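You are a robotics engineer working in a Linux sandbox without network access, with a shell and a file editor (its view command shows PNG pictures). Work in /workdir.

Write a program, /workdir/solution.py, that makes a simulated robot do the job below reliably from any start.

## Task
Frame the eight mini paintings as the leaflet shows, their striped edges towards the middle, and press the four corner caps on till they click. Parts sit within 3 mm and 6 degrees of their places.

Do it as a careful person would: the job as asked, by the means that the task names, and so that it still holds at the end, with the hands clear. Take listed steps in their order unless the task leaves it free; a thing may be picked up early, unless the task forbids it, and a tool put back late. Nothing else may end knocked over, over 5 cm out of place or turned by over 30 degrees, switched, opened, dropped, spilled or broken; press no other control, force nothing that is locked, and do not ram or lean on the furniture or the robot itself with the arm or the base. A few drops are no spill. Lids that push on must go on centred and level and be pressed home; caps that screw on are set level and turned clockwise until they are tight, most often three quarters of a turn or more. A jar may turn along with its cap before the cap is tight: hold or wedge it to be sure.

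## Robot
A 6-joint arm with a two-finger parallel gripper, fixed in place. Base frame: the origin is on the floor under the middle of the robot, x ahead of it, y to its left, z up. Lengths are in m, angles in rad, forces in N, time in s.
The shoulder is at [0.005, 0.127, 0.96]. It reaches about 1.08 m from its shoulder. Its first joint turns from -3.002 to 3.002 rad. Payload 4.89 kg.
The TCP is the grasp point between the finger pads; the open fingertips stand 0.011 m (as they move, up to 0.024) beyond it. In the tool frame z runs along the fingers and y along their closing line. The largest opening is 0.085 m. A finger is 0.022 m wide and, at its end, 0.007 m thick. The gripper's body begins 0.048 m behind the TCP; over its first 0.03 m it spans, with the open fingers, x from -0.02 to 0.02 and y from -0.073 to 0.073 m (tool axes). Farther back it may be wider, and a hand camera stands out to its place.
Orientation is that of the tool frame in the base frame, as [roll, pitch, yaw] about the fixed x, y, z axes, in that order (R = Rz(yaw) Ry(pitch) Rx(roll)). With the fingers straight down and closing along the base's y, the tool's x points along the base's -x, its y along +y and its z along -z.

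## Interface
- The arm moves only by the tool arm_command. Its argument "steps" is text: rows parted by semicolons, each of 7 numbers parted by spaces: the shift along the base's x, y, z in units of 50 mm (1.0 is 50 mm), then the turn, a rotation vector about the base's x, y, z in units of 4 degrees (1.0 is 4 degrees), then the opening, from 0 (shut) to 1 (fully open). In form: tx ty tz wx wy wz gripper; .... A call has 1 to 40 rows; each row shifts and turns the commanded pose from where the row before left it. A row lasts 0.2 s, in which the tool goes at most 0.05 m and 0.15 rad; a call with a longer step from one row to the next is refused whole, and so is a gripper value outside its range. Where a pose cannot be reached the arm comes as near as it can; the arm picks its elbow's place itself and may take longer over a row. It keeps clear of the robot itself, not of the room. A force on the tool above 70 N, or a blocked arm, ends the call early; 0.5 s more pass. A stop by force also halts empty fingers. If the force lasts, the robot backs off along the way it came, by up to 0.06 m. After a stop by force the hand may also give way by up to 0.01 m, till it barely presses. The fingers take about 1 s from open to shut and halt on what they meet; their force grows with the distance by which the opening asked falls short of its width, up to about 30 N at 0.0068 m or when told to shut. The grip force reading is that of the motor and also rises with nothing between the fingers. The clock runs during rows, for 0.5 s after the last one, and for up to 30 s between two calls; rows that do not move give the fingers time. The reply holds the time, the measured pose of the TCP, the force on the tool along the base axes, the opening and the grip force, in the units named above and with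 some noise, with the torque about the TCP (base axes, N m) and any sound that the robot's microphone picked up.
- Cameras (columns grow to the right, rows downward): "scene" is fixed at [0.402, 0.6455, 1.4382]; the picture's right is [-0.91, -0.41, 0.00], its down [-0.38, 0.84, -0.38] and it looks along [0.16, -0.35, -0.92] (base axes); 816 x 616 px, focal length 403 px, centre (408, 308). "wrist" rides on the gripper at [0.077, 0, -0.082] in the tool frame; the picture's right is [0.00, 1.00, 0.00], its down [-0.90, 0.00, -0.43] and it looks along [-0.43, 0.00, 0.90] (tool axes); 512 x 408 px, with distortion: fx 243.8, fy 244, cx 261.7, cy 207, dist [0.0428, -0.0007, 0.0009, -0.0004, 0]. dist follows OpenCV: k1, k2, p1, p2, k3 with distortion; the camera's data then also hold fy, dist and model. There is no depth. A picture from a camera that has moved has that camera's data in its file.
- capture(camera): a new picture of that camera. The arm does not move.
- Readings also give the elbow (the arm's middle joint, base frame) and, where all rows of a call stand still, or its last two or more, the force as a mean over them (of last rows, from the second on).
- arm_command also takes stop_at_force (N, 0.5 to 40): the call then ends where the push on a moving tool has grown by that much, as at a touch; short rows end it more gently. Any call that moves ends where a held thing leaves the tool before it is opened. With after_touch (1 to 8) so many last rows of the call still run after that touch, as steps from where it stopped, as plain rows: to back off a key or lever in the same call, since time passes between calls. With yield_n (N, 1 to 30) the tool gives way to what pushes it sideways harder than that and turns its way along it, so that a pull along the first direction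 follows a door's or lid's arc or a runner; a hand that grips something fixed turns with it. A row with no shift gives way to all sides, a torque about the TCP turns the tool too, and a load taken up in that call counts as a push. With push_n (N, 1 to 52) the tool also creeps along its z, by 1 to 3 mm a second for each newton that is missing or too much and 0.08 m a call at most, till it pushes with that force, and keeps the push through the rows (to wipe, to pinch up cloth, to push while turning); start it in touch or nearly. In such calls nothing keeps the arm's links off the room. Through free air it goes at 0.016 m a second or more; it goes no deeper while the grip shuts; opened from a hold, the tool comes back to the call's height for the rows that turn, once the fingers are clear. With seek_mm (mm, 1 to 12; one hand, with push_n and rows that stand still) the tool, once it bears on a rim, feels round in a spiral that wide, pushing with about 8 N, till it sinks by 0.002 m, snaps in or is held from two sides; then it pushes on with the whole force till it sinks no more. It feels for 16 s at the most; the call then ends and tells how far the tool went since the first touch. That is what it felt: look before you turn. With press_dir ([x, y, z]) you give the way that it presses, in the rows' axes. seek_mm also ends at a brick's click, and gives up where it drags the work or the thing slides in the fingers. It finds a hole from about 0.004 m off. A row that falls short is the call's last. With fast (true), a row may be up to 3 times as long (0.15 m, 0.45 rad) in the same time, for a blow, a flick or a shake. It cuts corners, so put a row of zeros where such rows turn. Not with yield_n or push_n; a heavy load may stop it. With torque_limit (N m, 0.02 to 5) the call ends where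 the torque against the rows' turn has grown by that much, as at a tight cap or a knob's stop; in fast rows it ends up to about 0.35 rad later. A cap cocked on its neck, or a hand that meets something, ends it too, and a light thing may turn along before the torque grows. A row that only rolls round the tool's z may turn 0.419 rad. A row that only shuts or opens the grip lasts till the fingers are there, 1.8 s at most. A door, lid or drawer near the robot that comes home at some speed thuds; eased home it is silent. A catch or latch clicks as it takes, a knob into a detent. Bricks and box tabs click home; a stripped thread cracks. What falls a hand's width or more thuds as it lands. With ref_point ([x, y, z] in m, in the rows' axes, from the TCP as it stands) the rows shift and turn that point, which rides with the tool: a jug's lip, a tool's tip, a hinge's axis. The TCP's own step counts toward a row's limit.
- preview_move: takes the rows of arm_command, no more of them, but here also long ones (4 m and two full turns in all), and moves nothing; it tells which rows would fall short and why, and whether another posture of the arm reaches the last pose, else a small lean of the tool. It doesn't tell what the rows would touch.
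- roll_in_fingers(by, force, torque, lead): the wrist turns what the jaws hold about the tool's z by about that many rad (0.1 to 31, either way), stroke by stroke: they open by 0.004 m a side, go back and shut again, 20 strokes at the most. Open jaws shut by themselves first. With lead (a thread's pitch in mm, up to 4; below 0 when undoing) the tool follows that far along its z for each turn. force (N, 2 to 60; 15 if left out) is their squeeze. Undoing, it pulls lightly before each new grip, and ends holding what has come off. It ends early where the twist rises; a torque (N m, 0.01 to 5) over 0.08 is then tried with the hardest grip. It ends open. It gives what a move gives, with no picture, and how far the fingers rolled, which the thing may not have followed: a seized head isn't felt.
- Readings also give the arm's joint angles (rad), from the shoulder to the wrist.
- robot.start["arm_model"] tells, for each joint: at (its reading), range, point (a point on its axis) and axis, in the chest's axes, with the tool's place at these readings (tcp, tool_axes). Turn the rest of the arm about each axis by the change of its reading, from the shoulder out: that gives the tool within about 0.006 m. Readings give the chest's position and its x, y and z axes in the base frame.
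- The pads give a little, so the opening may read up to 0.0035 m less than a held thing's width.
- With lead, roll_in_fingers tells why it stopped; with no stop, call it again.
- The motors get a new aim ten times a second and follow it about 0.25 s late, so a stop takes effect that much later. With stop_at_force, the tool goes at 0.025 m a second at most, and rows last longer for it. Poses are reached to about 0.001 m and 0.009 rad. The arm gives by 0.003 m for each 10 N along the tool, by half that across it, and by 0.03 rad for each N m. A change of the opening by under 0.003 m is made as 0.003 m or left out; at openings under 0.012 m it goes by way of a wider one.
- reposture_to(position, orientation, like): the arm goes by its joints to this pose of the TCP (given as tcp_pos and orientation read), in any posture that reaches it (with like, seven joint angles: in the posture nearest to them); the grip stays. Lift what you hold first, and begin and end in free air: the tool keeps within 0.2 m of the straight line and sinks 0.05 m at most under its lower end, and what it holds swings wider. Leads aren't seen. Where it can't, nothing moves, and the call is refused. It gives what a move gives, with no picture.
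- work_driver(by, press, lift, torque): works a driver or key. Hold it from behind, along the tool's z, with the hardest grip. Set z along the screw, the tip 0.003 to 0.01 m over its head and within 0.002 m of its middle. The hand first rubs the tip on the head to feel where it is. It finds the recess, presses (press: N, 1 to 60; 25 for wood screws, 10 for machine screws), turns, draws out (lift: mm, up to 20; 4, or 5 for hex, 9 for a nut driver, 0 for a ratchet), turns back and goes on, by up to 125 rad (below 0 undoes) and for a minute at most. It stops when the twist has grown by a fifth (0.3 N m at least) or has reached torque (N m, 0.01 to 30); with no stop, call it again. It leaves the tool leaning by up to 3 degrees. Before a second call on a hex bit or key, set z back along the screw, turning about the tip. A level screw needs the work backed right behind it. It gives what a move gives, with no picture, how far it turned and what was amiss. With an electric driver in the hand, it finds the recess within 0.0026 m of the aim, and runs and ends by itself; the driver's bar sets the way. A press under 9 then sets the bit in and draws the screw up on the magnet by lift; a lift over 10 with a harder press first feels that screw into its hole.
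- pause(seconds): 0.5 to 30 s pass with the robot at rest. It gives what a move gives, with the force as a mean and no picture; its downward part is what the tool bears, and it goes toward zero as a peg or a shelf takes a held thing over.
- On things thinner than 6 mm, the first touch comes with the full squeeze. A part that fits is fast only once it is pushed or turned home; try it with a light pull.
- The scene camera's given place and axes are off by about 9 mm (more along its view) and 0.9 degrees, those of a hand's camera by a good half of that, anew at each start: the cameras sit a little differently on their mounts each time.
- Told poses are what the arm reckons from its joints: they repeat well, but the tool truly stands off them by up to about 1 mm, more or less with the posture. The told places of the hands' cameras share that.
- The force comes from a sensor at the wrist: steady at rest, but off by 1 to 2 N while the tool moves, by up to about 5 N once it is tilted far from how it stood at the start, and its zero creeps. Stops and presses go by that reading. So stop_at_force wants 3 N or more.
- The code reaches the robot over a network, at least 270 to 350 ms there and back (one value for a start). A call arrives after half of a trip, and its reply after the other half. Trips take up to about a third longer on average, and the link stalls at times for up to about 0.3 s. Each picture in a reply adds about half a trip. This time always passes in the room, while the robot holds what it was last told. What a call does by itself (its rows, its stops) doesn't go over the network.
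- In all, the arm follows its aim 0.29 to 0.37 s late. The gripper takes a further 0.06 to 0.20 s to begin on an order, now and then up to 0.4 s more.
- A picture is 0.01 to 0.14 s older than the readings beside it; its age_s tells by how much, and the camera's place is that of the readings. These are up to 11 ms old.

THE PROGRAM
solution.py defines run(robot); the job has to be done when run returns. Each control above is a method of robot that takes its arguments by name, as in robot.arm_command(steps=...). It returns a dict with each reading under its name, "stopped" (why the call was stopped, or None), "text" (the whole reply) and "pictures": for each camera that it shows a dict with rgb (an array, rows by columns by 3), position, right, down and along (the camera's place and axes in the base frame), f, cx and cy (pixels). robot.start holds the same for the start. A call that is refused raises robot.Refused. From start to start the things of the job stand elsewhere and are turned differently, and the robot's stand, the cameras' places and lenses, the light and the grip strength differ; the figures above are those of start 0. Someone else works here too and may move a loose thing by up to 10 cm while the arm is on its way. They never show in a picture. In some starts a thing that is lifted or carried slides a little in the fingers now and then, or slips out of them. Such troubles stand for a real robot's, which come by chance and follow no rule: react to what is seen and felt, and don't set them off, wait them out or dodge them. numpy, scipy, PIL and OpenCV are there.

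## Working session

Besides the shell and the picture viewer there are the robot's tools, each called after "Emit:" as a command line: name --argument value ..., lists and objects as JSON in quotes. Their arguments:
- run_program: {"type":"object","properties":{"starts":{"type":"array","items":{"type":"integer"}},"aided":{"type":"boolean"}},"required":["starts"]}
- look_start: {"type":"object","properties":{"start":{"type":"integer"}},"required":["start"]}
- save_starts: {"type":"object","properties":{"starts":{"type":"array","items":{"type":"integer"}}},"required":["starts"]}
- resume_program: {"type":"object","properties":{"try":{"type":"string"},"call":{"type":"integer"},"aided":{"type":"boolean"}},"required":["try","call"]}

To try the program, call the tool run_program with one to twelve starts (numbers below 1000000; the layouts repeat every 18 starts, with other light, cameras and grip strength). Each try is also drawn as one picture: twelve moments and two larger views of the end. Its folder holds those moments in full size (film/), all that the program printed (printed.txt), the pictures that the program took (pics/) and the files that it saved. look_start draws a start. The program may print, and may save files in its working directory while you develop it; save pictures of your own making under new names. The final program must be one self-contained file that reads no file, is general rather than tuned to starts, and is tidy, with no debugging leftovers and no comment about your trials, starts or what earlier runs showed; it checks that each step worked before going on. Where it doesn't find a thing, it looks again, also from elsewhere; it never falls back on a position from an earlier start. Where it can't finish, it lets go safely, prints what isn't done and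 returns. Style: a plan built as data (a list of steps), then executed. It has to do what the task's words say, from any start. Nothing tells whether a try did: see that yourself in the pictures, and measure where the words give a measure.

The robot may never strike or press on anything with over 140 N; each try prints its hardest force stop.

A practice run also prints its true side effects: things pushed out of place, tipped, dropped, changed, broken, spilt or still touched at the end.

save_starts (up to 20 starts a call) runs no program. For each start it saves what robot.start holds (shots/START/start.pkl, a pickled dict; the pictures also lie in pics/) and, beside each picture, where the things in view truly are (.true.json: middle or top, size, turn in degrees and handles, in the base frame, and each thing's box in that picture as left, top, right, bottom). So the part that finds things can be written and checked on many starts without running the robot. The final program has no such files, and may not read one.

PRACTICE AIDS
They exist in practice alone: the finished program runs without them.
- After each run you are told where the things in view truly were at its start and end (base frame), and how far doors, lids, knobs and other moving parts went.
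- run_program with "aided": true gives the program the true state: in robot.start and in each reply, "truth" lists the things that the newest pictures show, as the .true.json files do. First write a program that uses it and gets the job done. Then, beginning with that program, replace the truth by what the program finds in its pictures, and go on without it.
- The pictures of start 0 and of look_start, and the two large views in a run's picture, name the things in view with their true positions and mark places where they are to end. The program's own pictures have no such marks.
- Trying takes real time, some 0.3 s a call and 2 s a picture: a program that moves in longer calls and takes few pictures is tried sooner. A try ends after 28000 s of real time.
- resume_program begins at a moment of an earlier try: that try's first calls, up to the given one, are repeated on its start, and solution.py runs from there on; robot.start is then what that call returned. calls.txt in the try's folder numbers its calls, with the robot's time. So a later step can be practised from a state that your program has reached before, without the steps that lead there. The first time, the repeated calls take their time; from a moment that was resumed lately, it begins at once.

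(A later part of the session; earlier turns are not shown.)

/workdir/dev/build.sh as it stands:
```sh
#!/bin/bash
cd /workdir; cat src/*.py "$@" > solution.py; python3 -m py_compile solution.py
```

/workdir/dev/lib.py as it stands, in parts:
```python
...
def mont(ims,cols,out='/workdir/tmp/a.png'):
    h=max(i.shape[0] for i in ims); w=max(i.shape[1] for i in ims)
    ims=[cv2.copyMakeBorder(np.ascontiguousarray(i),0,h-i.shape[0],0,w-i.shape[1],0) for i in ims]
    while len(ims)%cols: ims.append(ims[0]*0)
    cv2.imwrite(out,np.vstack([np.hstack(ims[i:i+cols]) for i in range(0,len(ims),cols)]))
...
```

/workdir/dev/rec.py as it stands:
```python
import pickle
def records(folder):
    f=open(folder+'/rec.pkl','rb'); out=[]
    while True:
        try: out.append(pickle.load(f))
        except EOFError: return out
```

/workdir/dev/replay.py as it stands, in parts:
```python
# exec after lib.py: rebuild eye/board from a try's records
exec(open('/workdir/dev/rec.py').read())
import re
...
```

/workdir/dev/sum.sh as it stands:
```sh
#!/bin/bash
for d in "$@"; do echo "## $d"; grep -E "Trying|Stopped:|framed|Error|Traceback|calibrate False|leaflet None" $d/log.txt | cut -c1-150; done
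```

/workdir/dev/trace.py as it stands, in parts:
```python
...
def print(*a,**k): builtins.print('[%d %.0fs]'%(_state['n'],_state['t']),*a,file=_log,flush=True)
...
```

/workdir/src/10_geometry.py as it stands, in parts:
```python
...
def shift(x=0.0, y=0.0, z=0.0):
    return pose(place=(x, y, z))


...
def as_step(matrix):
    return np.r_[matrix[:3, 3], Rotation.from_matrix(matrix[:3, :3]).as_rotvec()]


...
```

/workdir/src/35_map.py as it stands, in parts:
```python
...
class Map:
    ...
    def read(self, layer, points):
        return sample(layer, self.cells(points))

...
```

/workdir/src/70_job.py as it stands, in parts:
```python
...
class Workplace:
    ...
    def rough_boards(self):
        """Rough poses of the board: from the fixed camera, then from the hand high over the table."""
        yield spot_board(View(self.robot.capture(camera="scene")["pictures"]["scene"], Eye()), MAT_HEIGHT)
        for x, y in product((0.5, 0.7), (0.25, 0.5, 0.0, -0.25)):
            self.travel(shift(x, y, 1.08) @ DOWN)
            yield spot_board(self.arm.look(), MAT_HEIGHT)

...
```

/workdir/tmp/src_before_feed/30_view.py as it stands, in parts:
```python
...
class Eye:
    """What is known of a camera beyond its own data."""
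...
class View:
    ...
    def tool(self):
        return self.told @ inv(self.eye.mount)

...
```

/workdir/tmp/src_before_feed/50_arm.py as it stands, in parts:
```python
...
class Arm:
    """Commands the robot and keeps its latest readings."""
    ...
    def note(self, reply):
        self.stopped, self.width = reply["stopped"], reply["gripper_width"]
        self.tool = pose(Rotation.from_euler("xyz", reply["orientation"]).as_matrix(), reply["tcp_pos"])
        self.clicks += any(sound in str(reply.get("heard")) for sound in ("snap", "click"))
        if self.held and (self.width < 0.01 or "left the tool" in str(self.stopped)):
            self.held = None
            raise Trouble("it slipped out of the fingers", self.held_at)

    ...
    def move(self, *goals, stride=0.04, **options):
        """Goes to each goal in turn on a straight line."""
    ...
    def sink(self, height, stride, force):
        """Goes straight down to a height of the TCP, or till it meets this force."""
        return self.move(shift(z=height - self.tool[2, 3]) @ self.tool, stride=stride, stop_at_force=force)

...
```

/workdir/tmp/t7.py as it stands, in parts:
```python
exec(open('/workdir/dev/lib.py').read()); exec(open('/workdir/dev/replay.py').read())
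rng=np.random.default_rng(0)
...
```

```bash
cd /workdir && dev/sum.sh runs/013*; for d in runs/013*; do echo "## $d"; grep -E "sits.*False|fed.*calls ([2-9]|1[0-9])" $d/log.txt | cut -c1-160; grep "  board" $d/log.txt | awk '{ if ($(NF-1)<0.8) print }' | cut -c1-120 | head; done
```

```text
## runs/013_start36
[18 37s] calibrate False (0.5388 0.3529 0.7492 yaw -0.9 tilt 0.0) [-2.09  1.51  4.64] mm [-0.17 -0.02 -0.64] deg 0.9991156225630383
[167 353s] Trying the purple painting again: it slipped out of the fingers.
[278 575s] Trying the orange painting again: it slipped out of the fingers.
[577 1160s] The paintings are framed and all four caps have clicked.
## runs/013_start39
[350 640s] Trying the far rail again: it is no longer where it was.
[366 674s] Trying the far rail again: the fingers met something above it.
[376 698s] Trying the far rail again: the fingers met something above it.
[386 722s] Trying the far rail again: the fingers met something above it.
[396 744s] Trying the far rail again: the fingers met something above it.
[692 1300s] The paintings are framed and all four caps have clicked.
## runs/013_start42
[826 1534s] The paintings are framed and all four caps have clicked.
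## runs/013_start43
[124 246s] Trying the yellow painting again: it is no longer where it was.
[538 1079s] The paintings are framed and all four caps have clicked.
## runs/013_start36
[171 358s]   sits purple painting False [-0.74  0.46 -0.36] mm [ 0.93  5.36 -1.2 ] deg share 0.22 False
[175 363s]   sits purple painting False [-1.37  1.08  3.8 ] mm [-0.88  5.2  -1.21] deg share 0.29 False
[462 945s]   fed True calls 3 [0.59 2.9 ]
[496 1012s]   fed True calls 2 [0.18 1.15]
[528 1072s]   fed True calls 2 [0.08 0.66]
[560 1131s]   fed True calls 2 [0.82 0.85]
## runs/013_start39
[615 1162s]   fed True calls 3 [0.88 1.74]
[646 1219s]   fed True calls 2 [0.37 0.57]
## runs/013_start42
[623 1140s]   fed True calls 12 [3.97 4.66]
[776 1444s]   fed True calls 2 [0.3 0.8]
[809 1505s]   fed True calls 3 [0.79 2.01]
## runs/013_start43
[218 446s]   fed True calls 2 [ 1.27 -0.19]
[349 714s]   fed True calls 9 [0.79 3.14]
[420 857s]   fed True calls 3 [0.87 0.89]
[450 912s]   fed True calls 2 [0.31 1.02]
[489 987s]   fed True calls 7 [0.58 2.35]
[522 1051s]   fed True calls 4 [0.54 2.51]
```

View /workdir/runs/013_start42/film.png

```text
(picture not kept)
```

```bash
cd /workdir && awk -F'[][ ]' '$2>=340 && $2<=425' runs/013_start39/log.txt | cut -c1-230; echo; awk -F'[][ ]' '$2>=600 && $2<=632' runs/013_start42/log.txt | cut -c1-230
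```

```text
[341 620s]   board [ 0.75 -0.02  0.  ] mm [ 0.    0.   -0.19] deg share 1.12 10
[341 620s] ===== far rail
[341 620s]  examine long rail (0.6700 0.3140 0.7589 yaw -90.0 tilt 0.0)
[347 630s]   measure long rail (0.6669 0.3145 0.7590 yaw -89.8 tilt 0.0) share 0.92 TRUE-est [0.11 0.49 0.01] yaw -0.2 tilt 0
[347 630s]   move final True cost 0.9/1.8 lean 0 tcp [-63.     0.    18.02] roll -79/-78 tooltilt 0/0 goal (0.6144 0.3147 0.7769 yaw -90.0 tilt 0.0) cpu 0.2
[350 640s] Trying the far rail again: it is no longer where it was.
[350 640s]  examine long rail (0.6669 0.3145 0.7590 yaw -89.8 tilt 0.0)
[362 660s]   measure long rail (0.7190 0.3144 0.7589 yaw -89.8 tilt 0.0) share 0.88 TRUE-est [-0.03  0.6   0.15] yaw -0.2 tilt 0
[362 660s]   move final True cost 21.3/22.2 lean 0 tcp [-63.     0.    27.02] roll -80/-78 tooltilt 0/0 goal (0.6144 0.3147 0.7769 yaw -90.0 tilt 0.0) cpu 0.1
[366 674s]     {'stop_at_force': 6} [0.7197, 0.2512, 0.7919] F [0.2, -0.3, 1.4] T [0.04, 0.06, 0.02] w 0.036 stopped in row 12: the force on the tool c  
[366 674s] Trying the far rail again: the fingers met something above it.
[366 674s]  examine long rail (0.7190 0.3144 0.7589 yaw -89.8 tilt 0.0)
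[372 685s]   measure long rail (0.7191 0.3145 0.7589 yaw -89.8 tilt 0.0) share 0.88 TRUE-est [-0.13  0.51  0.12] yaw -0.2 tilt 0
[372 685s]   move final True cost 21.7/22.6 lean 0 tcp [-63.     0.    27.02] roll 109/-78 tooltilt 0/0 goal (0.6144 0.3147 0.7769 yaw 90.0 tilt 0.0) cpu 0.2
[376 698s]     {'stop_at_force': 6} [0.7194, 0.3775, 0.7922] F [0.8, 0.3, 1.4] T [-0.05, 0.2, 0.02] w 0.0355 stopped in row 12: the force on the tool c  
[376 698s] Trying the far rail again: the fingers met something above it.
[376 698s]  examine long rail (0.7191 0.3145 0.7589 yaw -89.8 tilt 0.0)
[382 708s]   measure long rail (0.7190 0.3146 0.7587 yaw -89.8 tilt 0.0) share 0.88 TRUE-est [-0.05  0.44  0.26] yaw -0.2 tilt 0
[382 708s]   move final True cost 26.3/27.2 lean 0 tcp [-80.     0.    27.02] roll 111/-80 tooltilt 0/0 goal (0.6144 0.3147 0.7769 yaw 90.0 tilt 0.0) cpu 0.1
[386 722s]     {'stop_at_force': 6} [0.7192, 0.3945, 0.792] F [0.1, 0.4, 0.6] T [-0.04, 0.02, 0.03] w 0.0355 stopped in row 12: the force on the tool c  
[386 722s] Trying the far rail again: the fingers met something above it.
[386 722s]  examine long rail (0.7190 0.3146 0.7587 yaw -89.8 tilt 0.0)
[392 730s]   measure long rail (0.7190 0.3144 0.7590 yaw -89.8 tilt 0.0) share 0.87 TRUE-est [0.03 0.56 0.01] yaw -0.2 tilt 0
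[392 730s]   move final True cost 27.4/28.2 lean 0 tcp [-80.     0.    27.02] roll -82/-80 tooltilt 0/0 goal (0.6144 0.3147 0.7769 yaw -90.0 tilt 0.0) cpu 0.2
[396 744s]     {'stop_at_force': 6} [0.7192, 0.2342, 0.7921] F [0.2, -0.2, 1.3] T [0.05, 0.08, 0.03] w 0.036 stopped in row 12: the force on the tool c  
[396 744s] Trying the far rail again: the fingers met something above it.
[396 744s]  examine long rail (0.7190 0.3144 0.7590 yaw -89.8 tilt 0.0)
[402 753s]   measure long rail (0.7190 0.3143 0.7588 yaw -89.8 tilt 0.0) share 0.86 TRUE-est [-0.03  0.68  0.17] yaw -0.2 tilt 0
[402 753s]   move final True cost 30.8/31.8 lean 20 tcp [-88.22   0.    25.57] roll 118/-89 tooltilt 20/20 goal (0.6144 0.3147 0.7769 yaw 90.0 tilt 0.0) cpu 0.2
[407 769s]     {} [0.7195, 0.4037, 0.7884] F [-0.1, 0.4, 7.0] T [0.19, 0.28, -0.06] w 0.0201 None  [0.03, 0.63, 6.55]
[407 769s]   picked; precheck 0.4 mm share 0.82 w 0.0201
[410 780s]   in hand [ 0.38 -0.17  0.49] [-0.04 -0.25 -0.05] share 0.91 prior 0.54 toolx [-0.   -0.94] TRUE-est [0.5  0.23 0.31] yaw 0.1 tilt 0
[410 780s]   board [-0.45 -0.54  0.  ] mm [0.   0.   0.23] deg share 1.38 1
[412 782s]   in hand [ 0.46  0.23 -0.71] [-0.    0.17 -0.05] share 0.88 prior 0.71 toolx [ 0.   -0.94] TRUE-est [-0.54 -0.12  0.98] yaw -0.3 tilt 0
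[418 792s]   settled after 6 [-0.16  0.19 -0.05] mm [-0.02  0.04  0.23] deg
[419 797s]   fed True calls 1 [0.48 0.36]
[419 797s]   let go at [83.8   0.07 28.12]

[601 1090s]   measure short rail (0.6563 0.6733 0.7588 yaw -89.8 tilt 0.0) share 0.92 TRUE-est [-0.27 -0.33  0.16] yaw -0.2 tilt 0
[601 1090s]   move final True cost 0.6/0.9 lean 0 tcp [ 0.   -0.   18.02] roll -50/30 tooltilt 0/0 goal (0.4380 0.4962 0.7768 yaw -169.8 tilt 0.0) cpu 0.1
[606 1105s]   picked; precheck 0.6 mm share 0.95 w 0.0200
[608 1109s]   in hand [ 0.58 -0.12  0.53] [-0.01 -0.13  0.14] share 0.78 prior 0.58 toolx [-0.99 -0.14] TRUE-est [-0.39 -0.26  0.36] yaw -0.2 tilt 1
[608 1109s]   board [-0.52  0.15  0.  ] mm [0.   0.   0.07] deg share 1.00 1
[610 1112s]   in hand [ 0.21 -0.27 -0.43] [-0.02  0.08  0.05] share 0.79 prior 0.58 toolx [-0.98 -0.18] TRUE-est [ 0.67 -0.08  0.69] yaw -0.1 tilt 1
[611 1114s]   settled after 1 [-0.19  0.03 -0.15] mm [-0.12 -0.22  0.15] deg
[612 1117s]     {'stop_at_force': 4.5} [0.4372, 0.4966, 0.8101] F [-0.9, -0.1, 1.3] T [-0.03, -0.12, 0.01] w 0.02 stopped in row 9: the force on the tool ch  
[613 1117s]   in hand [-0.25  0.02 -0.05] [-0.    0.14  0.07] share 0.86 prior 0.77 toolx [-0.98 -0.18] TRUE-est [0.16 0.83 0.56] yaw -0.1 tilt 0
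[614 1119s]     {'push_n': 4} [0.4376, 0.4972, 0.8104] F [-1.9, -4.8, 5.2] T [-0.08, -0.23, -0.25] w 0.02 None  
[615 1121s]     {'push_n': 4} [0.4375, 0.4974, 0.8106] F [0.3, -3.3, 4.8] T [-0.07, -0.24, -0.19] w 0.02 None  
[616 1123s]     {'push_n': 4} [0.4378, 0.4981, 0.8108] F [-0.9, -3.1, 3.7] T [-0.01, -0.18, -0.05] w 0.02 None  
[617 1125s]     {'push_n': 4} [0.4382, 0.4976, 0.811] F [-3.4, 0.3, 3.6] T [0.03, -0.22, 0.08] w 0.02 None  
[618 1127s]     {'push_n': 4} [0.4389, 0.4955, 0.8108] F [-2.7, 0.7, 2.7] T [-0.03, 0.01, 0.0] w 0.02 None  
[619 1129s]     {'push_n': 4} [0.4372, 0.4954, 0.8093] F [-0.2, 1.2, 1.3] T [0.05, -0.03, 0.08] w 0.02 None  
[620 1132s]     {'push_n': 4} [0.4376, 0.4969, 0.8051] F [-1.1, -6.3, 2.1] T [-0.09, -0.11, 0.0] w 0.02 None  
[621 1134s]     {'push_n': 4} [0.4357, 0.498, 0.8032] F [3.7, -6.7, 2.2] T [-0.13, 0.14, 0.09] w 0.02 None  
[622 1137s]     {'push_n': 4} [0.4372, 0.4988, 0.8004] F [-3.5, -7.0, 2.3] T [-0.11, 0.13, 0.09] w 0.02 None  
[623 1140s]     {'push_n': 4} [0.4401, 0.4991, 0.7984] F [-7.5, 1.6, 2.2] T [-0.01, 0.15, -0.14] w 0.02 None  
[623 1140s]   fed True calls 12 [3.97 4.66]
[623 1140s]   let go at [  2.94 152.    31.99]
[630 1155s]   board [2.13 2.65 0.  ] mm [ 0.    0.   -0.47] deg share 1.11 2
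[630 1155s]   sits left rail True [ 0.05  0.13 -0.13] mm [ 2.33 -0.05  0.06] deg share 0.71 True
[630 1155s] ===== right rail
[630 1155s]  examine short rail (0.6360 -0.0250 0.7588 yaw 12.0 tilt 0.0)
```

```bash
cd /workdir && awk -F'[][ ]' '$2>=328 && $2<=356 || $2>=476 && $2<=498 || $2>=510 && $2<=526' runs/013_start43/log.txt | cut -c1-230
```

```text
[328 670s]   measure short rail (0.6911 0.5617 0.7590 yaw -89.4 tilt 0.0) share 0.94 TRUE-est [-0.1  -0.71  0.04] yaw 0.4 tilt 0
[328 670s]   move final True cost 0.6/1.0 lean 0 tcp [ 0.   -0.   18.02] roll -58/29 tooltilt 0/0 goal (0.5139 0.4139 0.7770 yaw -179.5 tilt 0.0) cpu 0.1
[333 684s]   picked; precheck 0.2 mm share 0.96 w 0.0200
[335 688s]   in hand [0.38 0.13 0.74] [ 0.01 -0.38  0.12] share 0.83 prior 0.73 toolx [-1.    0.03] TRUE-est [-0.24  0.11 -0.26] yaw 0.5 tilt 0
[335 688s]   board [-0.37  0.34  0.  ] mm [0.   0.   0.02] deg share 1.07 1
[337 691s]   in hand [ 0.17 -0.39 -0.54] [-0.02  0.16  0.07] share 0.85 prior 0.65 toolx [-1.   -0.01] TRUE-est [ 0.5  -0.04  0.48] yaw 0.6 tilt 1
[340 697s]   settled after 3 [ 0.08 -0.17 -0.2 ] mm [-0.22 -0.05  0.05] deg
[341 699s]     {'stop_at_force': 4.5} [0.5136, 0.4142, 0.8103] F [-0.6, -0.1, -0.5] T [0.02, -0.06, 0.01] w 0.02 stopped in row 9: the force on the tool ch  
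[342 699s]   in hand [-0.34  0.14 -0.57] [0.01 0.17 0.04] share 0.92 prior 0.76 toolx [-1.   -0.01] TRUE-est [ 0.73 -0.01  0.23] yaw 0.5 tilt 0
[343 702s]     {'push_n': 4} [0.5137, 0.4146, 0.8098] F [-1.1, -6.7, 2.9] T [-0.09, 0.12, -0.01] w 0.02 None  
[344 704s]     {'push_n': 4} [0.5134, 0.4151, 0.8097] F [2.0, -9.3, 4.4] T [-0.1, 0.08, 0.04] w 0.02 None  
[345 706s]     {'push_n': 4} [0.5136, 0.4154, 0.8096] F [-3.7, -9.4, 2.9] T [-0.09, -0.03, -0.02] w 0.02 None  
[346 708s]     {'push_n': 4} [0.5137, 0.4154, 0.8096] F [-7.3, -5.4, 5.4] T [-0.05, 0.02, 0.0] w 0.02 None  
[347 710s]     {'push_n': 4} [0.514, 0.4143, 0.808] F [-5.0, 2.3, 0.0] T [0.03, -0.14, 0.06] w 0.02 None  
[348 712s]     {'push_n': 4} [0.5143, 0.414, 0.8064] F [-2.2, 3.6, -0.3] T [0.13, -0.26, 0.01] w 0.02 None  
[349 714s]     {'push_n': 4} [0.5136, 0.4151, 0.7978] F [0.0, -4.6, 1.5] T [0.0, -0.13, -0.04] w 0.02 None  
[349 714s]   fed True calls 9 [0.79 3.14]
[349 714s]   let go at [  0.18 150.66  30.87]
[356 729s]   board [0.54 0.72 0.  ] mm [ 0.    0.   -0.02] deg share 1.11 2
[356 729s]   sits left rail True [-0.52  0.15 -0.13] mm [-0.8   0.06  0.01] deg share 0.67 True
[356 729s] ===== right rail
[356 729s]  examine short rail (0.4910 -0.0760 0.7590 yaw -87.0 tilt 0.0)
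[476 964s]   in hand [ 0.    0.   -0.23] [ 0. -0.  0.] share 0.83 prior 0.79 toolx [-0.81 -0.59] TRUE-est [ 0.08 -0.43  0.9 ] yaw -2.9 tilt 0
[476 964s]   board [-1.02 -0.15  0.  ] mm [0.   0.   0.19] deg share 1.27 1
[478 967s]   in hand [-0.    0.    0.13] [ 0.  0. -0.] share 0.89 prior 0.89 toolx [-0.86 -0.51] TRUE-est [-0.57  0.32  0.57] yaw -3.7 tilt 0
[482 974s]   settled after 4 [-0.08  0.69 -0.34] mm [ 0.32  0.17 -0.3 ] deg
[483 976s]     {'stop_at_force': 4.5} [0.4297, 0.4142, 0.8188] F [-0.3, 0.2, -0.1] T [-0.05, -0.11, -0.01] w 0.0167 stopped in row 9: the force on the tool ch  
[484 976s]   in hand [ 0.   -0.   -0.01] [-0. -0.  0.] share 0.81 prior 0.80 toolx [-0.86 -0.51] TRUE-est [ 0.3  -0.07  0.5 ] yaw -3.0 tilt 0
[485 979s]     {'push_n': 4} [0.4298, 0.4142, 0.8188] F [1.2, -2.3, 4.6] T [-0.12, -0.15, 0.0] w 0.0167 None  
[486 981s]     {'push_n': 4} [0.4288, 0.414, 0.8192] F [5.3, -3.4, 3.9] T [-0.11, -0.26, 0.0] w 0.0167 None  
[487 983s]     {'push_n': 4} [0.4289, 0.4144, 0.8194] F [0.5, -5.0, 5.1] T [-0.13, -0.07, -0.03] w 0.0167 None  
[488 985s]     {'push_n': 4} [0.4299, 0.4144, 0.8189] F [-3.3, -2.6, 4.8] T [-0.07, -0.02, -0.01] w 0.0167 None  
[489 987s]     {'push_n': 4} [0.4301, 0.4132, 0.8161] F [-3.3, 3.2, 1.2] T [0.07, -0.03, 0.0] w 0.0167 None  
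[489 987s]   fed True calls 7 [0.58 2.35]
[489 987s]   let go at [-83.46 149.78  47.85]
[496 998s]   board [-0.23  0.09  0.  ] mm [ 0.    0.   -0.17] deg share 1.15 2
[496 998s]   sits near left cap True [ 0.34 -0.48  0.86] mm [ 0.67 -2.53 -4.87] deg share 0.88 True
[512 1033s]   picked; precheck 0.1 mm share 0.68 w 0.0167
[514 1038s]   in hand [0.   0.   2.99] [ 0. -0. -0.] share 0.68 prior 0.26 toolx [-0.99  0.17] 
[514 1038s]   board [ 1.28 -0.5   0.  ] mm [0.   0.   0.03] deg share 1.10 1
[516 1041s]   in hand [0.   0.   0.35] [ 0. -0.  0.] share 0.68 prior 0.72 toolx [-1.   -0.01] 
[518 1045s]   settled after 2 [ 0.05  0.18 -0.  ] mm [ 0.09 -0.11  0.04] deg
[519 1047s]     {'stop_at_force': 4.5} [0.4383, 0.1135, 0.823] F [-0.6, -0.1, -0.8] T [0.04, -0.06, 0.0] w 0.0167 stopped in row 7: the force on the tool ch  
[520 1047s]   in hand [0.   0.   0.32] [ 0. -0. -0.] share 0.73 prior 0.72 toolx [-1.   -0.01] 
[521 1049s]     {'push_n': 4} [0.4378, 0.1129, 0.8212] F [-0.7, 2.4, 0.7] T [0.12, -0.06, -0.02] w 0.0167 None  
[522 1051s]     {'push_n': 4} [0.4384, 0.1127, 0.8193] F [-2.8, 9.0, 3.4] T [0.19, -0.02, -0.03] w 0.0167 None  
[522 1051s]   fed True calls 4 [0.54 2.51]
[522 1051s]   let go at [ -84.02 -150.54   48.01]
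```

```bash
cd /workdir && cat > tmp/v.py <<'EOF'
exec(open('/workdir/dev/lib.py').read()); exec(open('/workdir/dev/rec.py').read())
R=records(glob.glob('/workdir/runs/'+sys.argv[1])[0]); ims=[]
for a in sys.argv[2:]:
    lo,hi=(list(map(int,a.split('-')))*2)[:2]
    for i in range(lo,hi+1):
        if R[i][0]=='capture':
            im=np.ascontiguousarray(list(R[i][2]['pictures'].values())[0]['rgb'][...,::-1]); cv2.putText(im,str(i),(2,14),0,.5,(255,255,0),1); ims.append(im)
mont(ims,3)
EOF
python3 tmp/v.py 013_start39 350-362 365
cat > dev/e7.py <<'EOF'

def run(robot):
    arm=Arm.__new__(Arm); arm.robot=robot; arm.eye=Eye(); arm.held=None; arm.clicks=0; arm.note(robot.pause(seconds=0.5)); arm.opening=0.0
    t0=arm.tool.copy()
    def show(tag):
        r=robot.pause(seconds=0.5); print(tag,r['time'],((arm.tool-t0)[:3,3]*1000).round(1),np.degrees(as_step(arm.tool@inv(t0))[3:]).round(2),r['contact_force'],r['torque'])
    show('start')
    for n in (4,4,6):
        arm.run([],rests=4,push_n=n,yield_n=1); show('yield %d'%n)
EOF
dev/build.sh dev/e7.py
```

```text
(no output)
```

View /workdir/tmp/a.png

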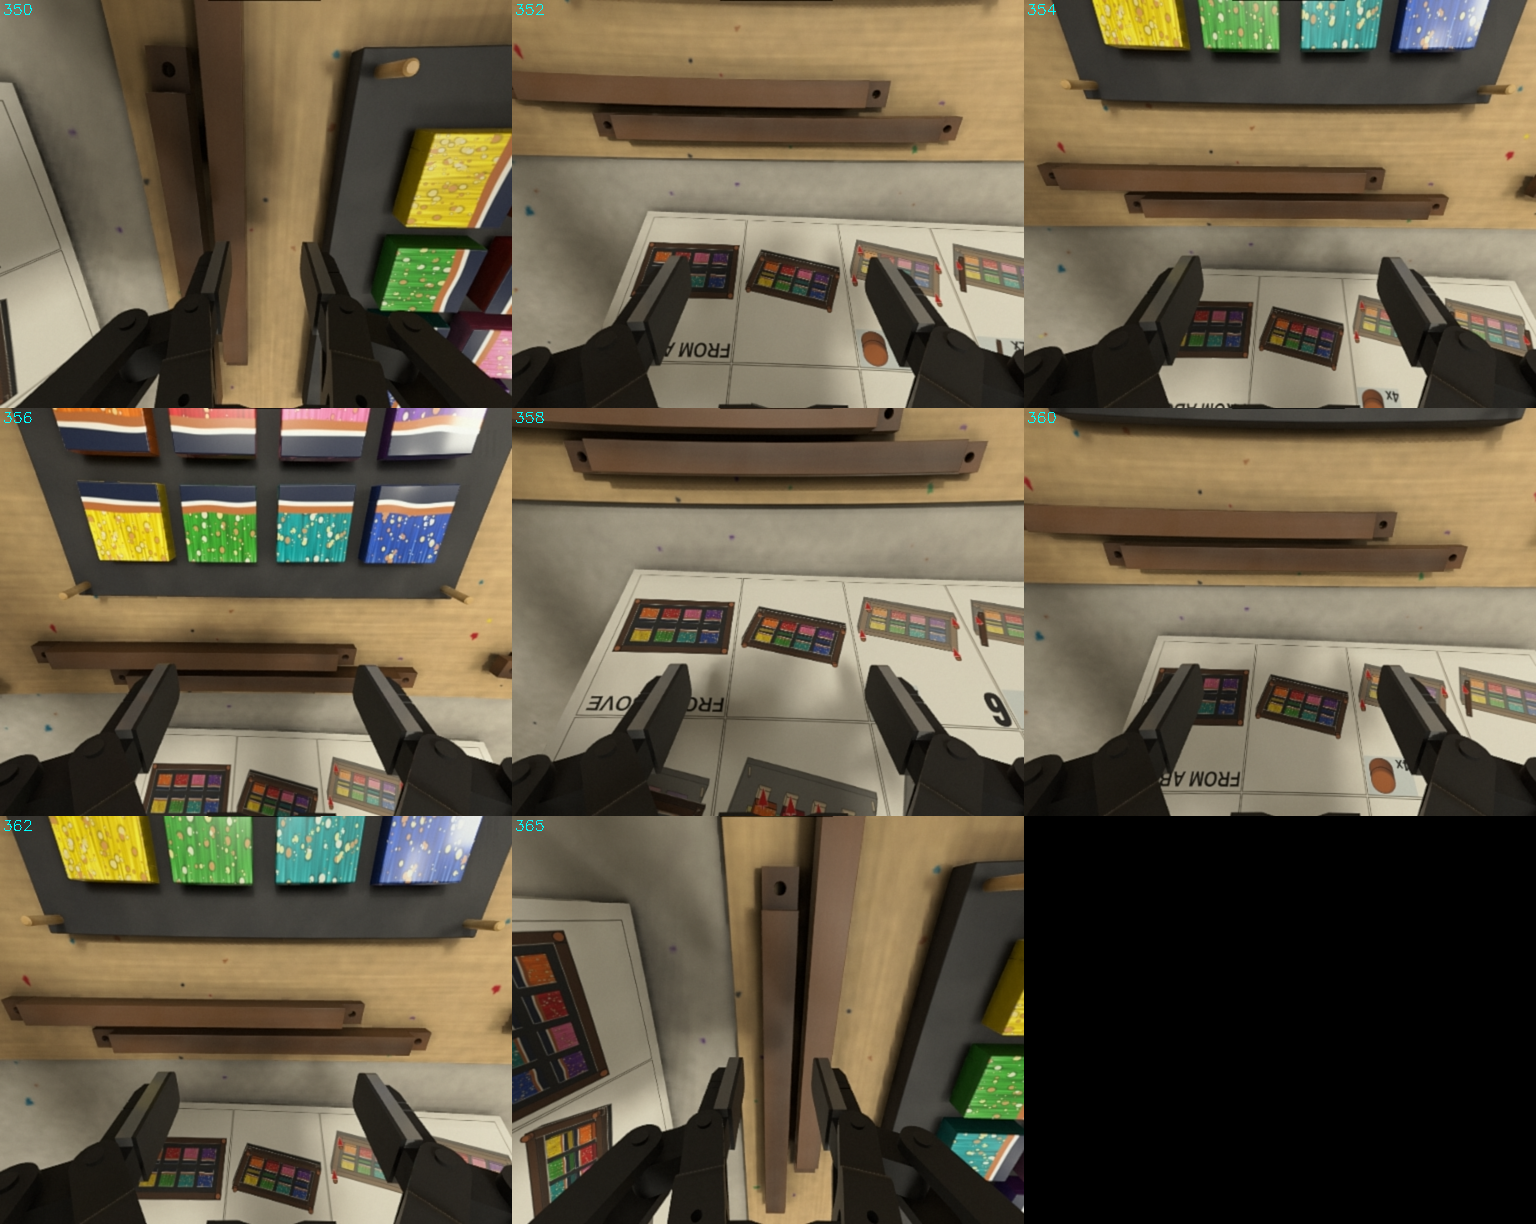

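Emit:
resume_program --try "013_start42" --call 612

```text
start 42: the program ran to its end; ended at 1130 s after 8 calls; force stops 0; side effects: mo short0 is still touched; picture: runs/014_start42/film.png
truly, at the start (base frame, m): backing board middle [0.464, 0.348, 0.772], turned -80.0 degrees; mini painting middle [0.421, 0.131, 0.757], turned 0.0 degrees; mini painting middle [0.513, 0.692, 0.757], turned 104.0 degrees; mini painting middle [0.429, 0.66, 0.757], turned 23.0 degrees; mini painting middle [0.469, -0.046, 0.754], turned 20.0 degrees; mini painting middle [0.662, 0.09, 0.757], turned -70.0 degrees; mini painting middle [0.591, 0.64, 0.757], turned 22.0 degrees; mini painting middle [0.512, 0.084, 0.757], turned -117.0 degrees; mini painting middle [0.427, 0.757, 0.757], turned 122.0 degrees; long frame rail middle [0.616, 0.378, 0.759], turned -90.0 degrees; short frame rail middle [0.656, 0.673, 0.759], turned -90.0 degrees; long frame rail middle [0.668, 0.378, 0.759], turned -90.0 degrees; short frame rail middle [0.634, -0.025, 0.759], turned 13.0 degrees; corner cap middle [0.744, 0.51, 0.748], turned -75.0 degrees; corner cap middle [0.552, 0.774, 0.756], turned 29.0 degrees; corner cap middle [0.475, 0.012, 0.756], turned -162.0 degrees
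truly, at the end (base frame, m): backing board middle [0.464, 0.348, 0.772], turned -80.0 degrees; mini painting middle [0.479, 0.453, 0.775], turned -79.0 degrees; mini painting middle [0.491, 0.387, 0.775], turned -80.0 degrees; mini painting middle [0.502, 0.323, 0.775], turned -80.0 degrees; mini painting middle [0.515, 0.258, 0.775], turned -79.0 degrees; mini painting middle [0.413, 0.44, 0.775], turned -80.0 degrees; mini painting middle [0.425, 0.375, 0.775], turned -80.0 degrees; mini painting middle [0.438, 0.31, 0.775], turned -79.0 degrees; mini painting middle [0.45, 0.246, 0.775], turned -79.0 degrees; long frame rail middle [0.547, 0.363, 0.777], turned -80.0 degrees; short frame rail middle [0.437, 0.496, 0.778], turned -170.0 degrees; long frame rail middle [0.382, 0.333, 0.777], turned -80.0 degrees; short frame rail middle [0.634, -0.025, 0.759], turned 13.0 degrees; corner cap middle [0.744, 0.509, 0.748], turned -75.0 degrees; corner cap middle [0.552, 0.774, 0.756], turned 29.0 degrees; corner cap middle [0.597, 0.088, 0.756], turned 83.0 degrees
start 1119.3 [0. 0. 0.] [ 0.  0. -0.] [-0.8, -0.3, 1.2] [0.0, -0.13, 0.01]
yield 4 1122.7 [-0.1  0.  -1.7] [-0.02  0.11  0.11] [-0.3, -0.6, 0.1] [-0.01, 0.03, 0.05]
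yield 4 1126.2 [ 0.  -0.1 -5.1] [-0.02  0.11  0.  ] [-0.2, -0.2, 0.3] [0.03, -0.02, 0.02]
yield 6 1129.5 [ -0.1  -0.2 -15. ] [-0.02  0.11  0.  ] [-0.4, 0.4, 0.3] [-0.08, -0.04, 0.03]
```

```bash
cd /workdir && head -5 runs/012_start42/calls.txt; tail -3 runs/012_start42/calls.txt; grep -n "stop_at_force': 12" runs/011_start42/log.txt runs/011_start36/log.txt runs/011_start39/log.txt | grep -E "w 0.0(19|20)" | cut -c1-200 | head -40
```

```text
1 0.2 s capture
2 0.7 s capture
3 4.5 s arm_command
4 4.8 s capture
5 8.2 s arm_command
488 925.1 s arm_command
489 926.5 s pause
490 927.9 s arm_command
runs/011_start39/log.txt:144:[383 696s]     {'stop_at_force': 12} [0.5948, 0.229, 0.7997] F [-0.3, -0.6, 3.4] T [0.18, 0.11, -0.03] w 0.0201 None 
runs/011_start39/log.txt:160:[412 753s]     {'stop_at_force': 12} [0.4259, 0.2297, 0.7987] F [2.3, -2.0, 5.7] T [0.18, 0.09, 0.05] w 0.0201 None 
runs/011_start39/log.txt:172:[434 801s]     {'stop_at_force': 12} [0.51, 0.4424, 0.8096] F [0.6, 0.1, 0.4] T [0.03, -0.02, 0.04] w 0.0201 stopped in row 10: the force on the tool changed by as much as
runs/011_start39/log.txt:202:[467 870s]     {'stop_at_force': 12} [0.5387, 0.2813, 0.8029] F [-0.8, -1.0, 5.1] T [0.08, 0.05, 0.05] w 0.0201 None 
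runs/011_start39/log.txt:214:[491 920s]     {'stop_at_force': 12} [0.5222, -0.0177, 0.8051] F [0.8, 0.0, 2.9] T [0.1, 0.31, -0.01] w 0.0201 stopped in row 10: the force on the tool changed by as much 
runs/011_start39/log.txt:218:[501 936s]     {'stop_at_force': 12} [0.5216, -0.0179, 0.8098] F [0.5, -0.3, 0.2] T [0.07, 0.02, 0.04] w 0.0201 stopped in row 6: the force on the tool changed by as much 
runs/011_start39/log.txt:251:[559 1059s]     {'stop_at_force': 12} [0.539, 0.1477, 0.8036] F [-0.6, 0.2, 4.8] T [-0.03, -0.11, 0.0] w 0.0201 None 
```

Emit:
resume_program --try "013_start43" --call 483

```text
start 43: the program ran to its end; ended at 990 s after 8 calls; force stops 0; side effects: mo cap0 is still touched; picture: runs/015_start43/film.png
truly, at the start (base frame, m): backing board middle [0.515, 0.264, 0.772], turned -89.0 degrees; mini painting middle [0.418, -0.021, 0.757], turned -91.0 degrees; mini painting middle [0.585, 0.678, 0.756], turned -121.0 degrees; mini painting middle [0.565, 0.588, 0.757], turned -138.0 degrees; mini painting middle [0.575, -0.157, 0.754], turned 89.0 degrees; mini painting middle [0.713, 0.023, 0.757], turned 28.0 degrees; mini painting middle [0.426, 0.627, 0.757], turned 58.0 degrees; mini painting middle [0.426, -0.151, 0.755], turned -175.0 degrees; mini painting middle [0.57, 0.481, 0.757], turned 57.0 degrees; long frame rail middle [0.652, 0.266, 0.759], turned -89.0 degrees; short frame rail middle [0.691, 0.561, 0.759], turned -89.0 degrees; long frame rail middle [0.704, 0.267, 0.759], turned -89.0 degrees; short frame rail middle [0.49, -0.074, 0.759], turned 93.0 degrees; corner cap middle [0.648, 0.629, 0.756], turned -138.0 degrees; corner cap middle [0.424, 0.452, 0.756], turned 136.0 degrees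; corner cap middle [0.636, -0.027, 0.756], turned -101.0 degrees
truly, at the end (base frame, m): backing board middle [0.516, 0.265, 0.772], turned -89.0 degrees; mini painting middle [0.548, 0.364, 0.775], turned -89.0 degrees; mini painting middle [0.548, 0.298, 0.775], turned -89.0 degrees; mini painting middle [0.55, 0.166, 0.775], turned -89.0 degrees; mini painting middle [0.482, 0.363, 0.775], turned -90.0 degrees; mini painting middle [0.483, 0.297, 0.775], turned -89.0 degrees; mini painting middle [0.484, 0.165, 0.775], turned -90.0 degrees; long frame rail middle [0.6, 0.265, 0.777], turned -89.0 degrees; short frame rail middle [0.514, 0.415, 0.777], turned -179.0 degrees; long frame rail middle [0.432, 0.263, 0.777], turned -89.0 degrees; short frame rail middle [0.517, 0.114, 0.777], turned -179.0 degrees; corner cap middle [0.43, 0.414, 0.796], turned -152.0 degrees; corner cap middle [0.598, 0.416, 0.795], turned 107.0 degrees; framing board middle [0.57, 0.265, 0.744], turned -89.0 degrees
start 979.2 [0. 0. 0.] [ 0. -0. -0.] [-0.4, 0.3, 0.0] [-0.06, -0.07, -0.01]
yield 4 982.6 [ 0.  -0.2 -3.3] [ 0. -0. -0.] [-0.5, -0.4, 0.1] [0.02, -0.09, 0.0]
yield 4 985.9 [ 0.1  0.  -4.5] [ 0.03 -0.05  0.  ] [-0.7, -0.7, 4.8] [-0.01, -0.05, 0.0]
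yield 6 989.4 [-0.2  0.  -4.5] [ 0.03 -0.05  0.  ] [-0.9, -0.6, 5.0] [-0.04, -0.07, -0.01]
```

```bash
cd /workdir && tail -24 runs/012_start42/calls.txt | head -10; grep -n "===== right rail" -A32 runs/011_start42/log.txt | cut -c1-200
```

```text
467 888.1 s arm_command
468 891.8 s arm_command
469 892.2 s capture
470 894.2 s arm_command
471 895.8 s arm_command
472 897.1 s pause
473 898.5 s pause
474 901.5 s arm_command
475 902.9 s pause
476 904.8 s arm_command
164:[456 861s] ===== right rail
165-[456 861s]  examine short rail (0.6380 -0.0270 0.7588 yaw 12.0 tilt 0.0)
166-[462 874s]   measure short rail (0.6343 -0.0247 0.7589 yaw 12.4 tilt 0.0) share 0.87 TRUE-est [-0.25 -0.29  0.11] yaw 0.6 tilt 0
167-[462 874s]   move final True cost 0.3/0.3 lean 0 tcp [ 0.    0.   22.02] roll -28/-2 tooltilt 0/0 goal (0.4911 0.2011 0.7768 yaw 10.3 tilt 0.0) cpu 0.1
168-[467 888s]   picked; precheck 0.7 mm share 0.87 w 0.0200
169-[469 892s]   in hand [-0.13 -0.54 -0.46] [-0.03  0.28  0.2 ] share 0.87 prior 0.59 toolx [-0.98 -0.18] TRUE-est [-0.15  0.06  0.21] yaw -0.1 tilt 0
170-[469 892s]   board [ 0.88 -0.    0.  ] mm [ 0.    0.   -0.03] deg share 0.99 1
171-[471 896s]   settled after 2 [ 0.04  0.03 -0.33] mm [-0.13 -0.01 -0.1 ] deg
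172-[472 898s]     {'stop_at_force': 12} [0.4917, 0.2014, 0.8084] F [-0.4, 0.1, 0.8] T [-0.01, -0.04, 0.0] w 0.02 stopped in row 9: the force on the tool changed by as much as was asked; the commanded
173-[475 902s]   in hand [ 0.15  0.38 -0.13] [0.01 0.1  0.01] share 0.86 prior 0.62 toolx [-0.98 -0.18] TRUE-est [-0.66  0.11 -0.45] yaw 0.6 tilt 0
174-[475 902s]   board [-0.03  0.    0.  ] mm [0. 0. 0.] deg share 0.99 1
175-[478 908s]   settled after 3 [-0.01 -0.52  0.54] mm [-0.22  0.09  0.09] deg
176-[479 911s]     {'stop_at_force': 12} [0.492, 0.201, 0.8037] F [-1.0, 0.3, 3.4] T [-0.07, 0.1, -0.01] w 0.02 stopped in row 10: the force on the tool changed by as much as was asked; the commanded 
177-[482 915s]   in hand [0.18 0.01 0.09] [-0.02  2.9   0.08] share 0.84 prior 0.28 toolx [-0.98 -0.18] TRUE-est [-0.57  0.11 -0.18] yaw -0.3 tilt 3
178-[482 915s]   board [-0.13  0.    0.  ] mm [ 0.    0.   -0.16] deg share 0.99 1
179-[487 924s]   settled after 5 [ 0.29 -0.1   0.1 ] mm [-0.14 -0.22 -0.11] deg
180-[488 927s]     {'stop_at_force': 12} [0.4903, 0.2011, 0.808] F [-1.1, -0.4, 1.3] T [0.05, -0.14, 0.01] w 0.02 stopped in row 8: the force on the tool changed by as much as was asked; the commanded
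181-[491 931s]   in hand [-0.06 -0.11 -0.12] [-0.02  0.25 -0.08] share 0.85 prior 0.79 toolx [-0.98 -0.18] TRUE-est [ 0.11 -0.05 -0.3 ] yaw -0.2 tilt 0
182-[491 931s]   board [-0.23  0.    0.  ] mm [0.   0.   0.03] deg share 0.98 1
183-[493 935s]   settled after 2 [-0.34 -0.17 -0.29] mm [-0.16 -0.09 -0.15] deg
184-[494 938s]     {'stop_at_force': 12} [0.4908, 0.2012, 0.8078] F [-0.6, 0.0, 1.5] T [0.0, -0.13, 0.01] w 0.02 stopped in row 9: the force on the tool changed by as much as was asked; the commanded 
185-[495 940s] Trying the right rail again: it does not go into its seat.
186-[498 950s]   let go at [ 101.53 -397.59   10.01]
187-[501 955s]  examine short rail (0.6343 -0.0247 0.7589 yaw 12.4 tilt 0.0)
188-[507 966s]   measure short rail (0.6350 -0.0242 0.7587 yaw 12.4 tilt 0.0) share 0.88 TRUE-est [0.01 0.22 0.3 ] yaw 0.6 tilt 0
189-[507 966s]   move final True cost 0.3/0.3 lean 0 tcp [ 0.    0.   22.02] roll -28/-2 tooltilt 0/0 goal (0.4912 0.2011 0.7768 yaw 10.1 tilt 0.0) cpu 0.1
190-[512 980s]   picked; precheck 0.4 mm share 0.87 w 0.0200
191-[514 984s]   in hand [-0.13 -0.79 -0.51] [-0.04  0.3   0.23] share 0.86 prior 0.45 toolx [-0.99 -0.17] TRUE-est [0.57 0.02 0.2 ] yaw 0.2 tilt 0
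192-[514 984s]   board [0.2 0.  0. ] mm [0.   0.   0.02] deg share 0.99 1
193-[518 991s]   settled after 4 [-0.06  0.03  0.12] mm [ 0.28  0.02 -0.12] deg
194-[519 994s]     {'stop_at_force': 12} [0.4919, 0.2016, 0.8083] F [-0.5, -0.1, 2.7] T [-0.03, 0.2, -0.03] w 0.02 stopped in row 8: the force on the tool changed by as much as was asked; the commande
195-[522 998s]   in hand [ 0.1   0.4  -0.26] [0.02 0.2  0.03] share 0.86 prior 0.61 toolx [-0.98 -0.18] TRUE-est [-0.28 -0.02  0.2 ] yaw 0.7 tilt 0
196-[522 998s]   board [-0.07  0.    0.  ] mm [ 0.    0.   -0.05] deg share 0.98 1
```

```bash
cd /workdir && cat > dev/e7.py <<'EOF'

def run(robot):
    arm=Arm.__new__(Arm); arm.robot=robot; arm.eye=Eye(); arm.held=None; arm.clicks=0; arm.note(robot.pause(seconds=0.5)); arm.opening=0.0
    t0=arm.tool.copy()
    def show(tag):
        r=robot.pause(seconds=0.5); print(tag,r['time'],((arm.tool-t0)[:3,3]*1000+[0,0,22]).round(1),np.degrees(as_step(arm.tool@inv(t0))[3:]).round(2),r['contact_force'],r['torque'],arm.stopped)
    arm.sink(0.797,0.0016,4.5); show('touch')
    for n in (6,6):
        arm.run([],rests=3,push_n=n,yield_n=1); show('yield %d'%n)
    arm.move(shift(0,-0.0018)@arm.tool,stride=0.0006,push_n=4); show('wig')
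    for n in (6,6):
        arm.run([],rests=3,push_n=n,yield_n=1); show('yield %d'%n)
EOF
dev/build.sh dev/e7.py
```

```text
(no output)
```

Emit:
resume_program --try "011_start42" --call 471

```text
start 42: the program ran to its end; ended at 917 s after 13 calls; force stops 0; side effects: mo short1 is still touched; picture: runs/016_start42/film.png
truly, at the start (base frame, m): backing board middle [0.464, 0.348, 0.772], turned -80.0 degrees; mini painting middle [0.421, 0.131, 0.757], turned 0.0 degrees; mini painting middle [0.513, 0.692, 0.757], turned 104.0 degrees; mini painting middle [0.429, 0.66, 0.757], turned 23.0 degrees; mini painting middle [0.469, -0.046, 0.754], turned 20.0 degrees; mini painting middle [0.662, 0.09, 0.757], turned -70.0 degrees; mini painting middle [0.591, 0.64, 0.757], turned 22.0 degrees; mini painting middle [0.512, 0.084, 0.757], turned -117.0 degrees; mini painting middle [0.427, 0.757, 0.757], turned 122.0 degrees; long frame rail middle [0.616, 0.378, 0.759], turned -90.0 degrees; short frame rail middle [0.656, 0.673, 0.759], turned -90.0 degrees; long frame rail middle [0.668, 0.378, 0.759], turned -90.0 degrees; short frame rail middle [0.634, -0.025, 0.759], turned 13.0 degrees; corner cap middle [0.744, 0.51, 0.748], turned -75.0 degrees; corner cap middle [0.552, 0.774, 0.756], turned 29.0 degrees; corner cap middle [0.475, 0.012, 0.756], turned -162.0 degrees
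truly, at the end (base frame, m): backing board middle [0.464, 0.348, 0.772], turned -80.0 degrees; mini painting middle [0.478, 0.452, 0.775], turned -80.0 degrees; mini painting middle [0.492, 0.387, 0.775], turned -80.0 degrees; mini painting middle [0.503, 0.323, 0.775], turned -80.0 degrees; mini painting middle [0.515, 0.258, 0.775], turned -80.0 degrees; mini painting middle [0.413, 0.439, 0.775], turned -80.0 degrees; mini painting middle [0.426, 0.376, 0.775], turned -80.0 degrees; mini painting middle [0.438, 0.31, 0.775], turned -80.0 degrees; mini painting middle [0.45, 0.245, 0.775], turned -80.0 degrees; long frame rail middle [0.547, 0.363, 0.777], turned -80.0 degrees; short frame rail middle [0.437, 0.496, 0.777], turned -169.0 degrees; long frame rail middle [0.382, 0.333, 0.777], turned -79.0 degrees; short frame rail middle [0.492, 0.201, 0.777], turned 11.0 degrees; corner cap middle [0.744, 0.509, 0.748], turned -75.0 degrees; corner cap middle [0.552, 0.774, 0.756], turned 29.0 degrees; corner cap middle [0.475, 0.012, 0.756], turned -162.0 degrees
touch 901.5 [-0.1 -0.2  9.9] [-0.02  0.11  0.  ] [-1.1, -0.3, 2.0] [0.01, 0.07, 0.02] stopped in row 10: the force on the tool changed by as much as was asked; the commanded pose now lies on the row's line, as far along as the tool got
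yield 6 904.7 [ 0.2 -0.2  9.8] [0.11 0.02 0.  ] [-0.9, -0.4, 4.2] [0.1, -0.37, -0.03] None
yield 6 908.0 [ 0.2 -0.2  9.8] [ 0.14 -0.15  0.  ] [-0.7, -0.2, 6.4] [0.02, 0.24, 0.01] None
wig 911.0 [-0.3 -1.   8.6] [ 0.36 -0.69 -0.05] [-0.6, 3.4, 1.0] [-0.01, -0.02, -0.08] None
yield 6 914.1 [-0.2 -1.1  4.8] [ 0.13 -0.68  0.06] [-0.5, 0.3, 0.1] [-0.02, -0.07, 0.01] None
yield 6 917.3 [ 0.1 -0.9  0.1] [ 0.07 -0.39  0.06] [0.0, 0.4, 3.3] [-0.06, 0.12, 0.0] None
```

```bash
cd /workdir && grep -h "move final" runs/013*/log.txt | awk '{split($7,a,"/"); if (a[2]>6) print}' | cut -c1-175; grep -h "settled after" runs/013*/log.txt | awk '{print $5}' | sort | uniq -c;  grep -h "let go" runs/013_start43/log.txt; grep -h "sits" runs/013_start43/log.txt | cut -c1-150
```

```text
[209 418s]   move final True cost 11.2/14.4 lean 20 tcp [-19.05   0.    17.32] roll -18/-162 tooltilt 20/20 goal (0.5052 0.3204 0.7746 yaw 179.1 tilt 0.0) cpu 0.1
[255 518s]   move final False cost 16.9/29.3 lean -38 tcp [12.68  0.   17.21] roll 128/10 tooltilt 24/38 goal (0.5550 0.5250 0.7566 yaw 20.0 tilt 0.0) cpu 0.9
[362 660s]   move final True cost 21.3/22.2 lean 0 tcp [-63.     0.    27.02] roll -80/-78 tooltilt 0/0 goal (0.6144 0.3147 0.7769 yaw -90.0 tilt 0.0) cpu 0.1
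[372 685s]   move final True cost 21.7/22.6 lean 0 tcp [-63.     0.    27.02] roll 109/-78 tooltilt 0/0 goal (0.6144 0.3147 0.7769 yaw 90.0 tilt 0.0) cpu 0.2
[382 708s]   move final True cost 26.3/27.2 lean 0 tcp [-80.     0.    27.02] roll 111/-80 tooltilt 0/0 goal (0.6144 0.3147 0.7769 yaw 90.0 tilt 0.0) cpu 0.1
[392 730s]   move final True cost 27.4/28.2 lean 0 tcp [-80.     0.    27.02] roll -82/-80 tooltilt 0/0 goal (0.6144 0.3147 0.7769 yaw -90.0 tilt 0.0) cpu 0.2
[402 753s]   move final True cost 30.8/31.8 lean 20 tcp [-88.22   0.    25.57] roll 118/-89 tooltilt 20/20 goal (0.6144 0.3147 0.7769 yaw 90.0 tilt 0.0) cpu 0.2
[634 1195s]   move final True cost 6.1/6.2 lean 10 tcp [-0.2   0.   20.44] roll -3/8 tooltilt 10/10 goal (0.4448 0.4639 0.7944 yaw 30.2 tilt 0.0) cpu 1.2
[682 1257s]   move final False cost 27.5/36.6 lean 30 tcp [-12.1    0.    20.16] roll 22/-52 tooltilt 30/45 goal (0.6400 0.4250 0.7582 yaw -80.0 tilt 15.0) cpu 0.6
[763 1416s]   move final True cost 6.2/6.2 lean 10 tcp [-0.2  -0.   20.44] roll 4/5 tooltilt 10/10 goal (0.3577 0.4855 0.7943 yaw 39.8 tilt 0.0) cpu 1.3
     16 1
     23 2
     18 3
      2 4
      3 5
      2 6
[58 119s]   let go at [33.35 99.22 30.12]
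[82 165s]   let go at [32.4  33.61 30.2 ]
[108 215s]   let go at [ 33.07 -32.94  30.29]
[146 295s]   let go at [ 32.81 -99.24  30.82]
[168 340s]   let go at [-33.04  99.05  30.67]
[194 396s]   let go at [-33.47  33.    30.82]
[218 446s]   let go at [-31.79 -32.68  25.74]
[242 496s]   let go at [-33.4  -98.38  30.23]
[290 591s]   let go at [84.19  0.23 31.5 ]
[315 645s]   let go at [-83.84  -0.4   30.15]
[349 714s]   let go at [  0.18 150.66  30.87]
[374 772s]   let go at [   0.4  -149.88   32.61]
[420 857s]   let go at [ 84.85 150.19  46.39]
[450 912s]   let go at [  83.82 -149.74   46.52]
[489 987s]   let go at [-83.46 149.78  47.85]
[522 1051s]   let go at [ -84.02 -150.54   48.01]
[65 129s]   sits blue painting True [ 0.99 -0.17 -0.29] mm [ 0.32  3.28 -0.38] deg share 0.89 True
[89 176s]   sits teal painting True [ 0.24 -0.38 -0.23] mm [ 0.02  3.32 -0.31] deg share 0.87 True
[115 228s]   sits green painting True [ 0.68 -0.29  0.07] mm [ 0.15  2.87 -0.46] deg share 0.90 True
[153 307s]   sits yellow painting True [-0.12 -0.05  0.02] mm [-0.21  2.4  -0.17] deg share 0.91 True
[175 356s]   sits purple painting True [ 0.   -0.36 -0.29] mm [-1.12  0.23 -0.28] deg share 0.84 True
[201 410s]   sits pink painting True [-0.75 -0.21 -0.36] mm [-0.22  0.84 -0.2 ] deg share 0.89 True
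[225 457s]   sits red painting True [-0.95  0.02 -0.72] mm [-0.19  1.56  0.08] deg share 0.86 True
[249 510s]   sits orange painting True [-0.12  0.13 -0.11] mm [-0.31  1.29 -0.42] deg share 0.92 True
[297 605s]   sits far rail True [-0.02 -0.37 -0.39] mm [-0.13 -0.09  0.02] deg share 0.82 True
[322 659s]   sits near rail True [-0.67  0.26  0.36] mm [ 0.96  0.02 -0.1 ] deg share 0.73 True
[356 729s]   sits left rail True [-0.52  0.15 -0.13] mm [-0.8   0.06  0.01] deg share 0.67 True
[381 785s]   sits right rail True [-0.02 -0.15  0.32] mm [-0.73  0.2   0.07] deg share 0.72 True
[427 867s]   sits far left cap True [0.01 0.11 0.74] mm [-2.49 -2.24 -1.45] deg share 0.89 True
[457 923s]   sits far right cap True [ 0.08 -0.43  0.18] mm [-2.68 -1.28 -1.77] deg share 0.85 True
[496 998s]   sits near left cap True [ 0.34 -0.48  0.86] mm [ 0.67 -2.53 -4.87] deg share 0.88 True
[529 1062s]   sits near right cap True [ 0.31 -0.6   0.9 ] mm [-3.13 -1.41 -2.05] deg share 0.84 True
[538 1079s]   sits blue painting True [ 0.58  0.1  -0.51] mm [ 0.07 -0.43 -0.13] deg share 0.89 True
[538 1079s]   sits teal painting True [ 0.33 -0.38 -0.37] mm [0.53 1.1  0.34] deg share 0.91 True
[538 1079s]   sits green painting True [ 0.53 -0.48 -0.22] mm [ 0.04 -0.91  0.36] deg share 0.94 True
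[538 1079s]   sits yellow painting True [-0.01 -0.11  0.31] mm [-0.62  1.68 -0.36] deg share 0.92 True
[538 1079s]   sits purple painting True [ 0.38 -0.59 -0.77] mm [-0.3  -1.27  0.3 ] deg share 0.82 True
[538 1079s]   sits pink painting True [-0.41 -0.09 -0.37] mm [-0.28 -0.58 -0.03] deg share 0.95 True
[538 1079s]   sits red painting True [-0.36  0.13 -0.41] mm [ 0.33 -1.35 -0.2 ] deg share 0.89 True
[538 1079s]   sits orange painting True [-0.02  0.45 -0.39] mm [ 0.71 -0.67 -0.74] deg share 0.87 True
```

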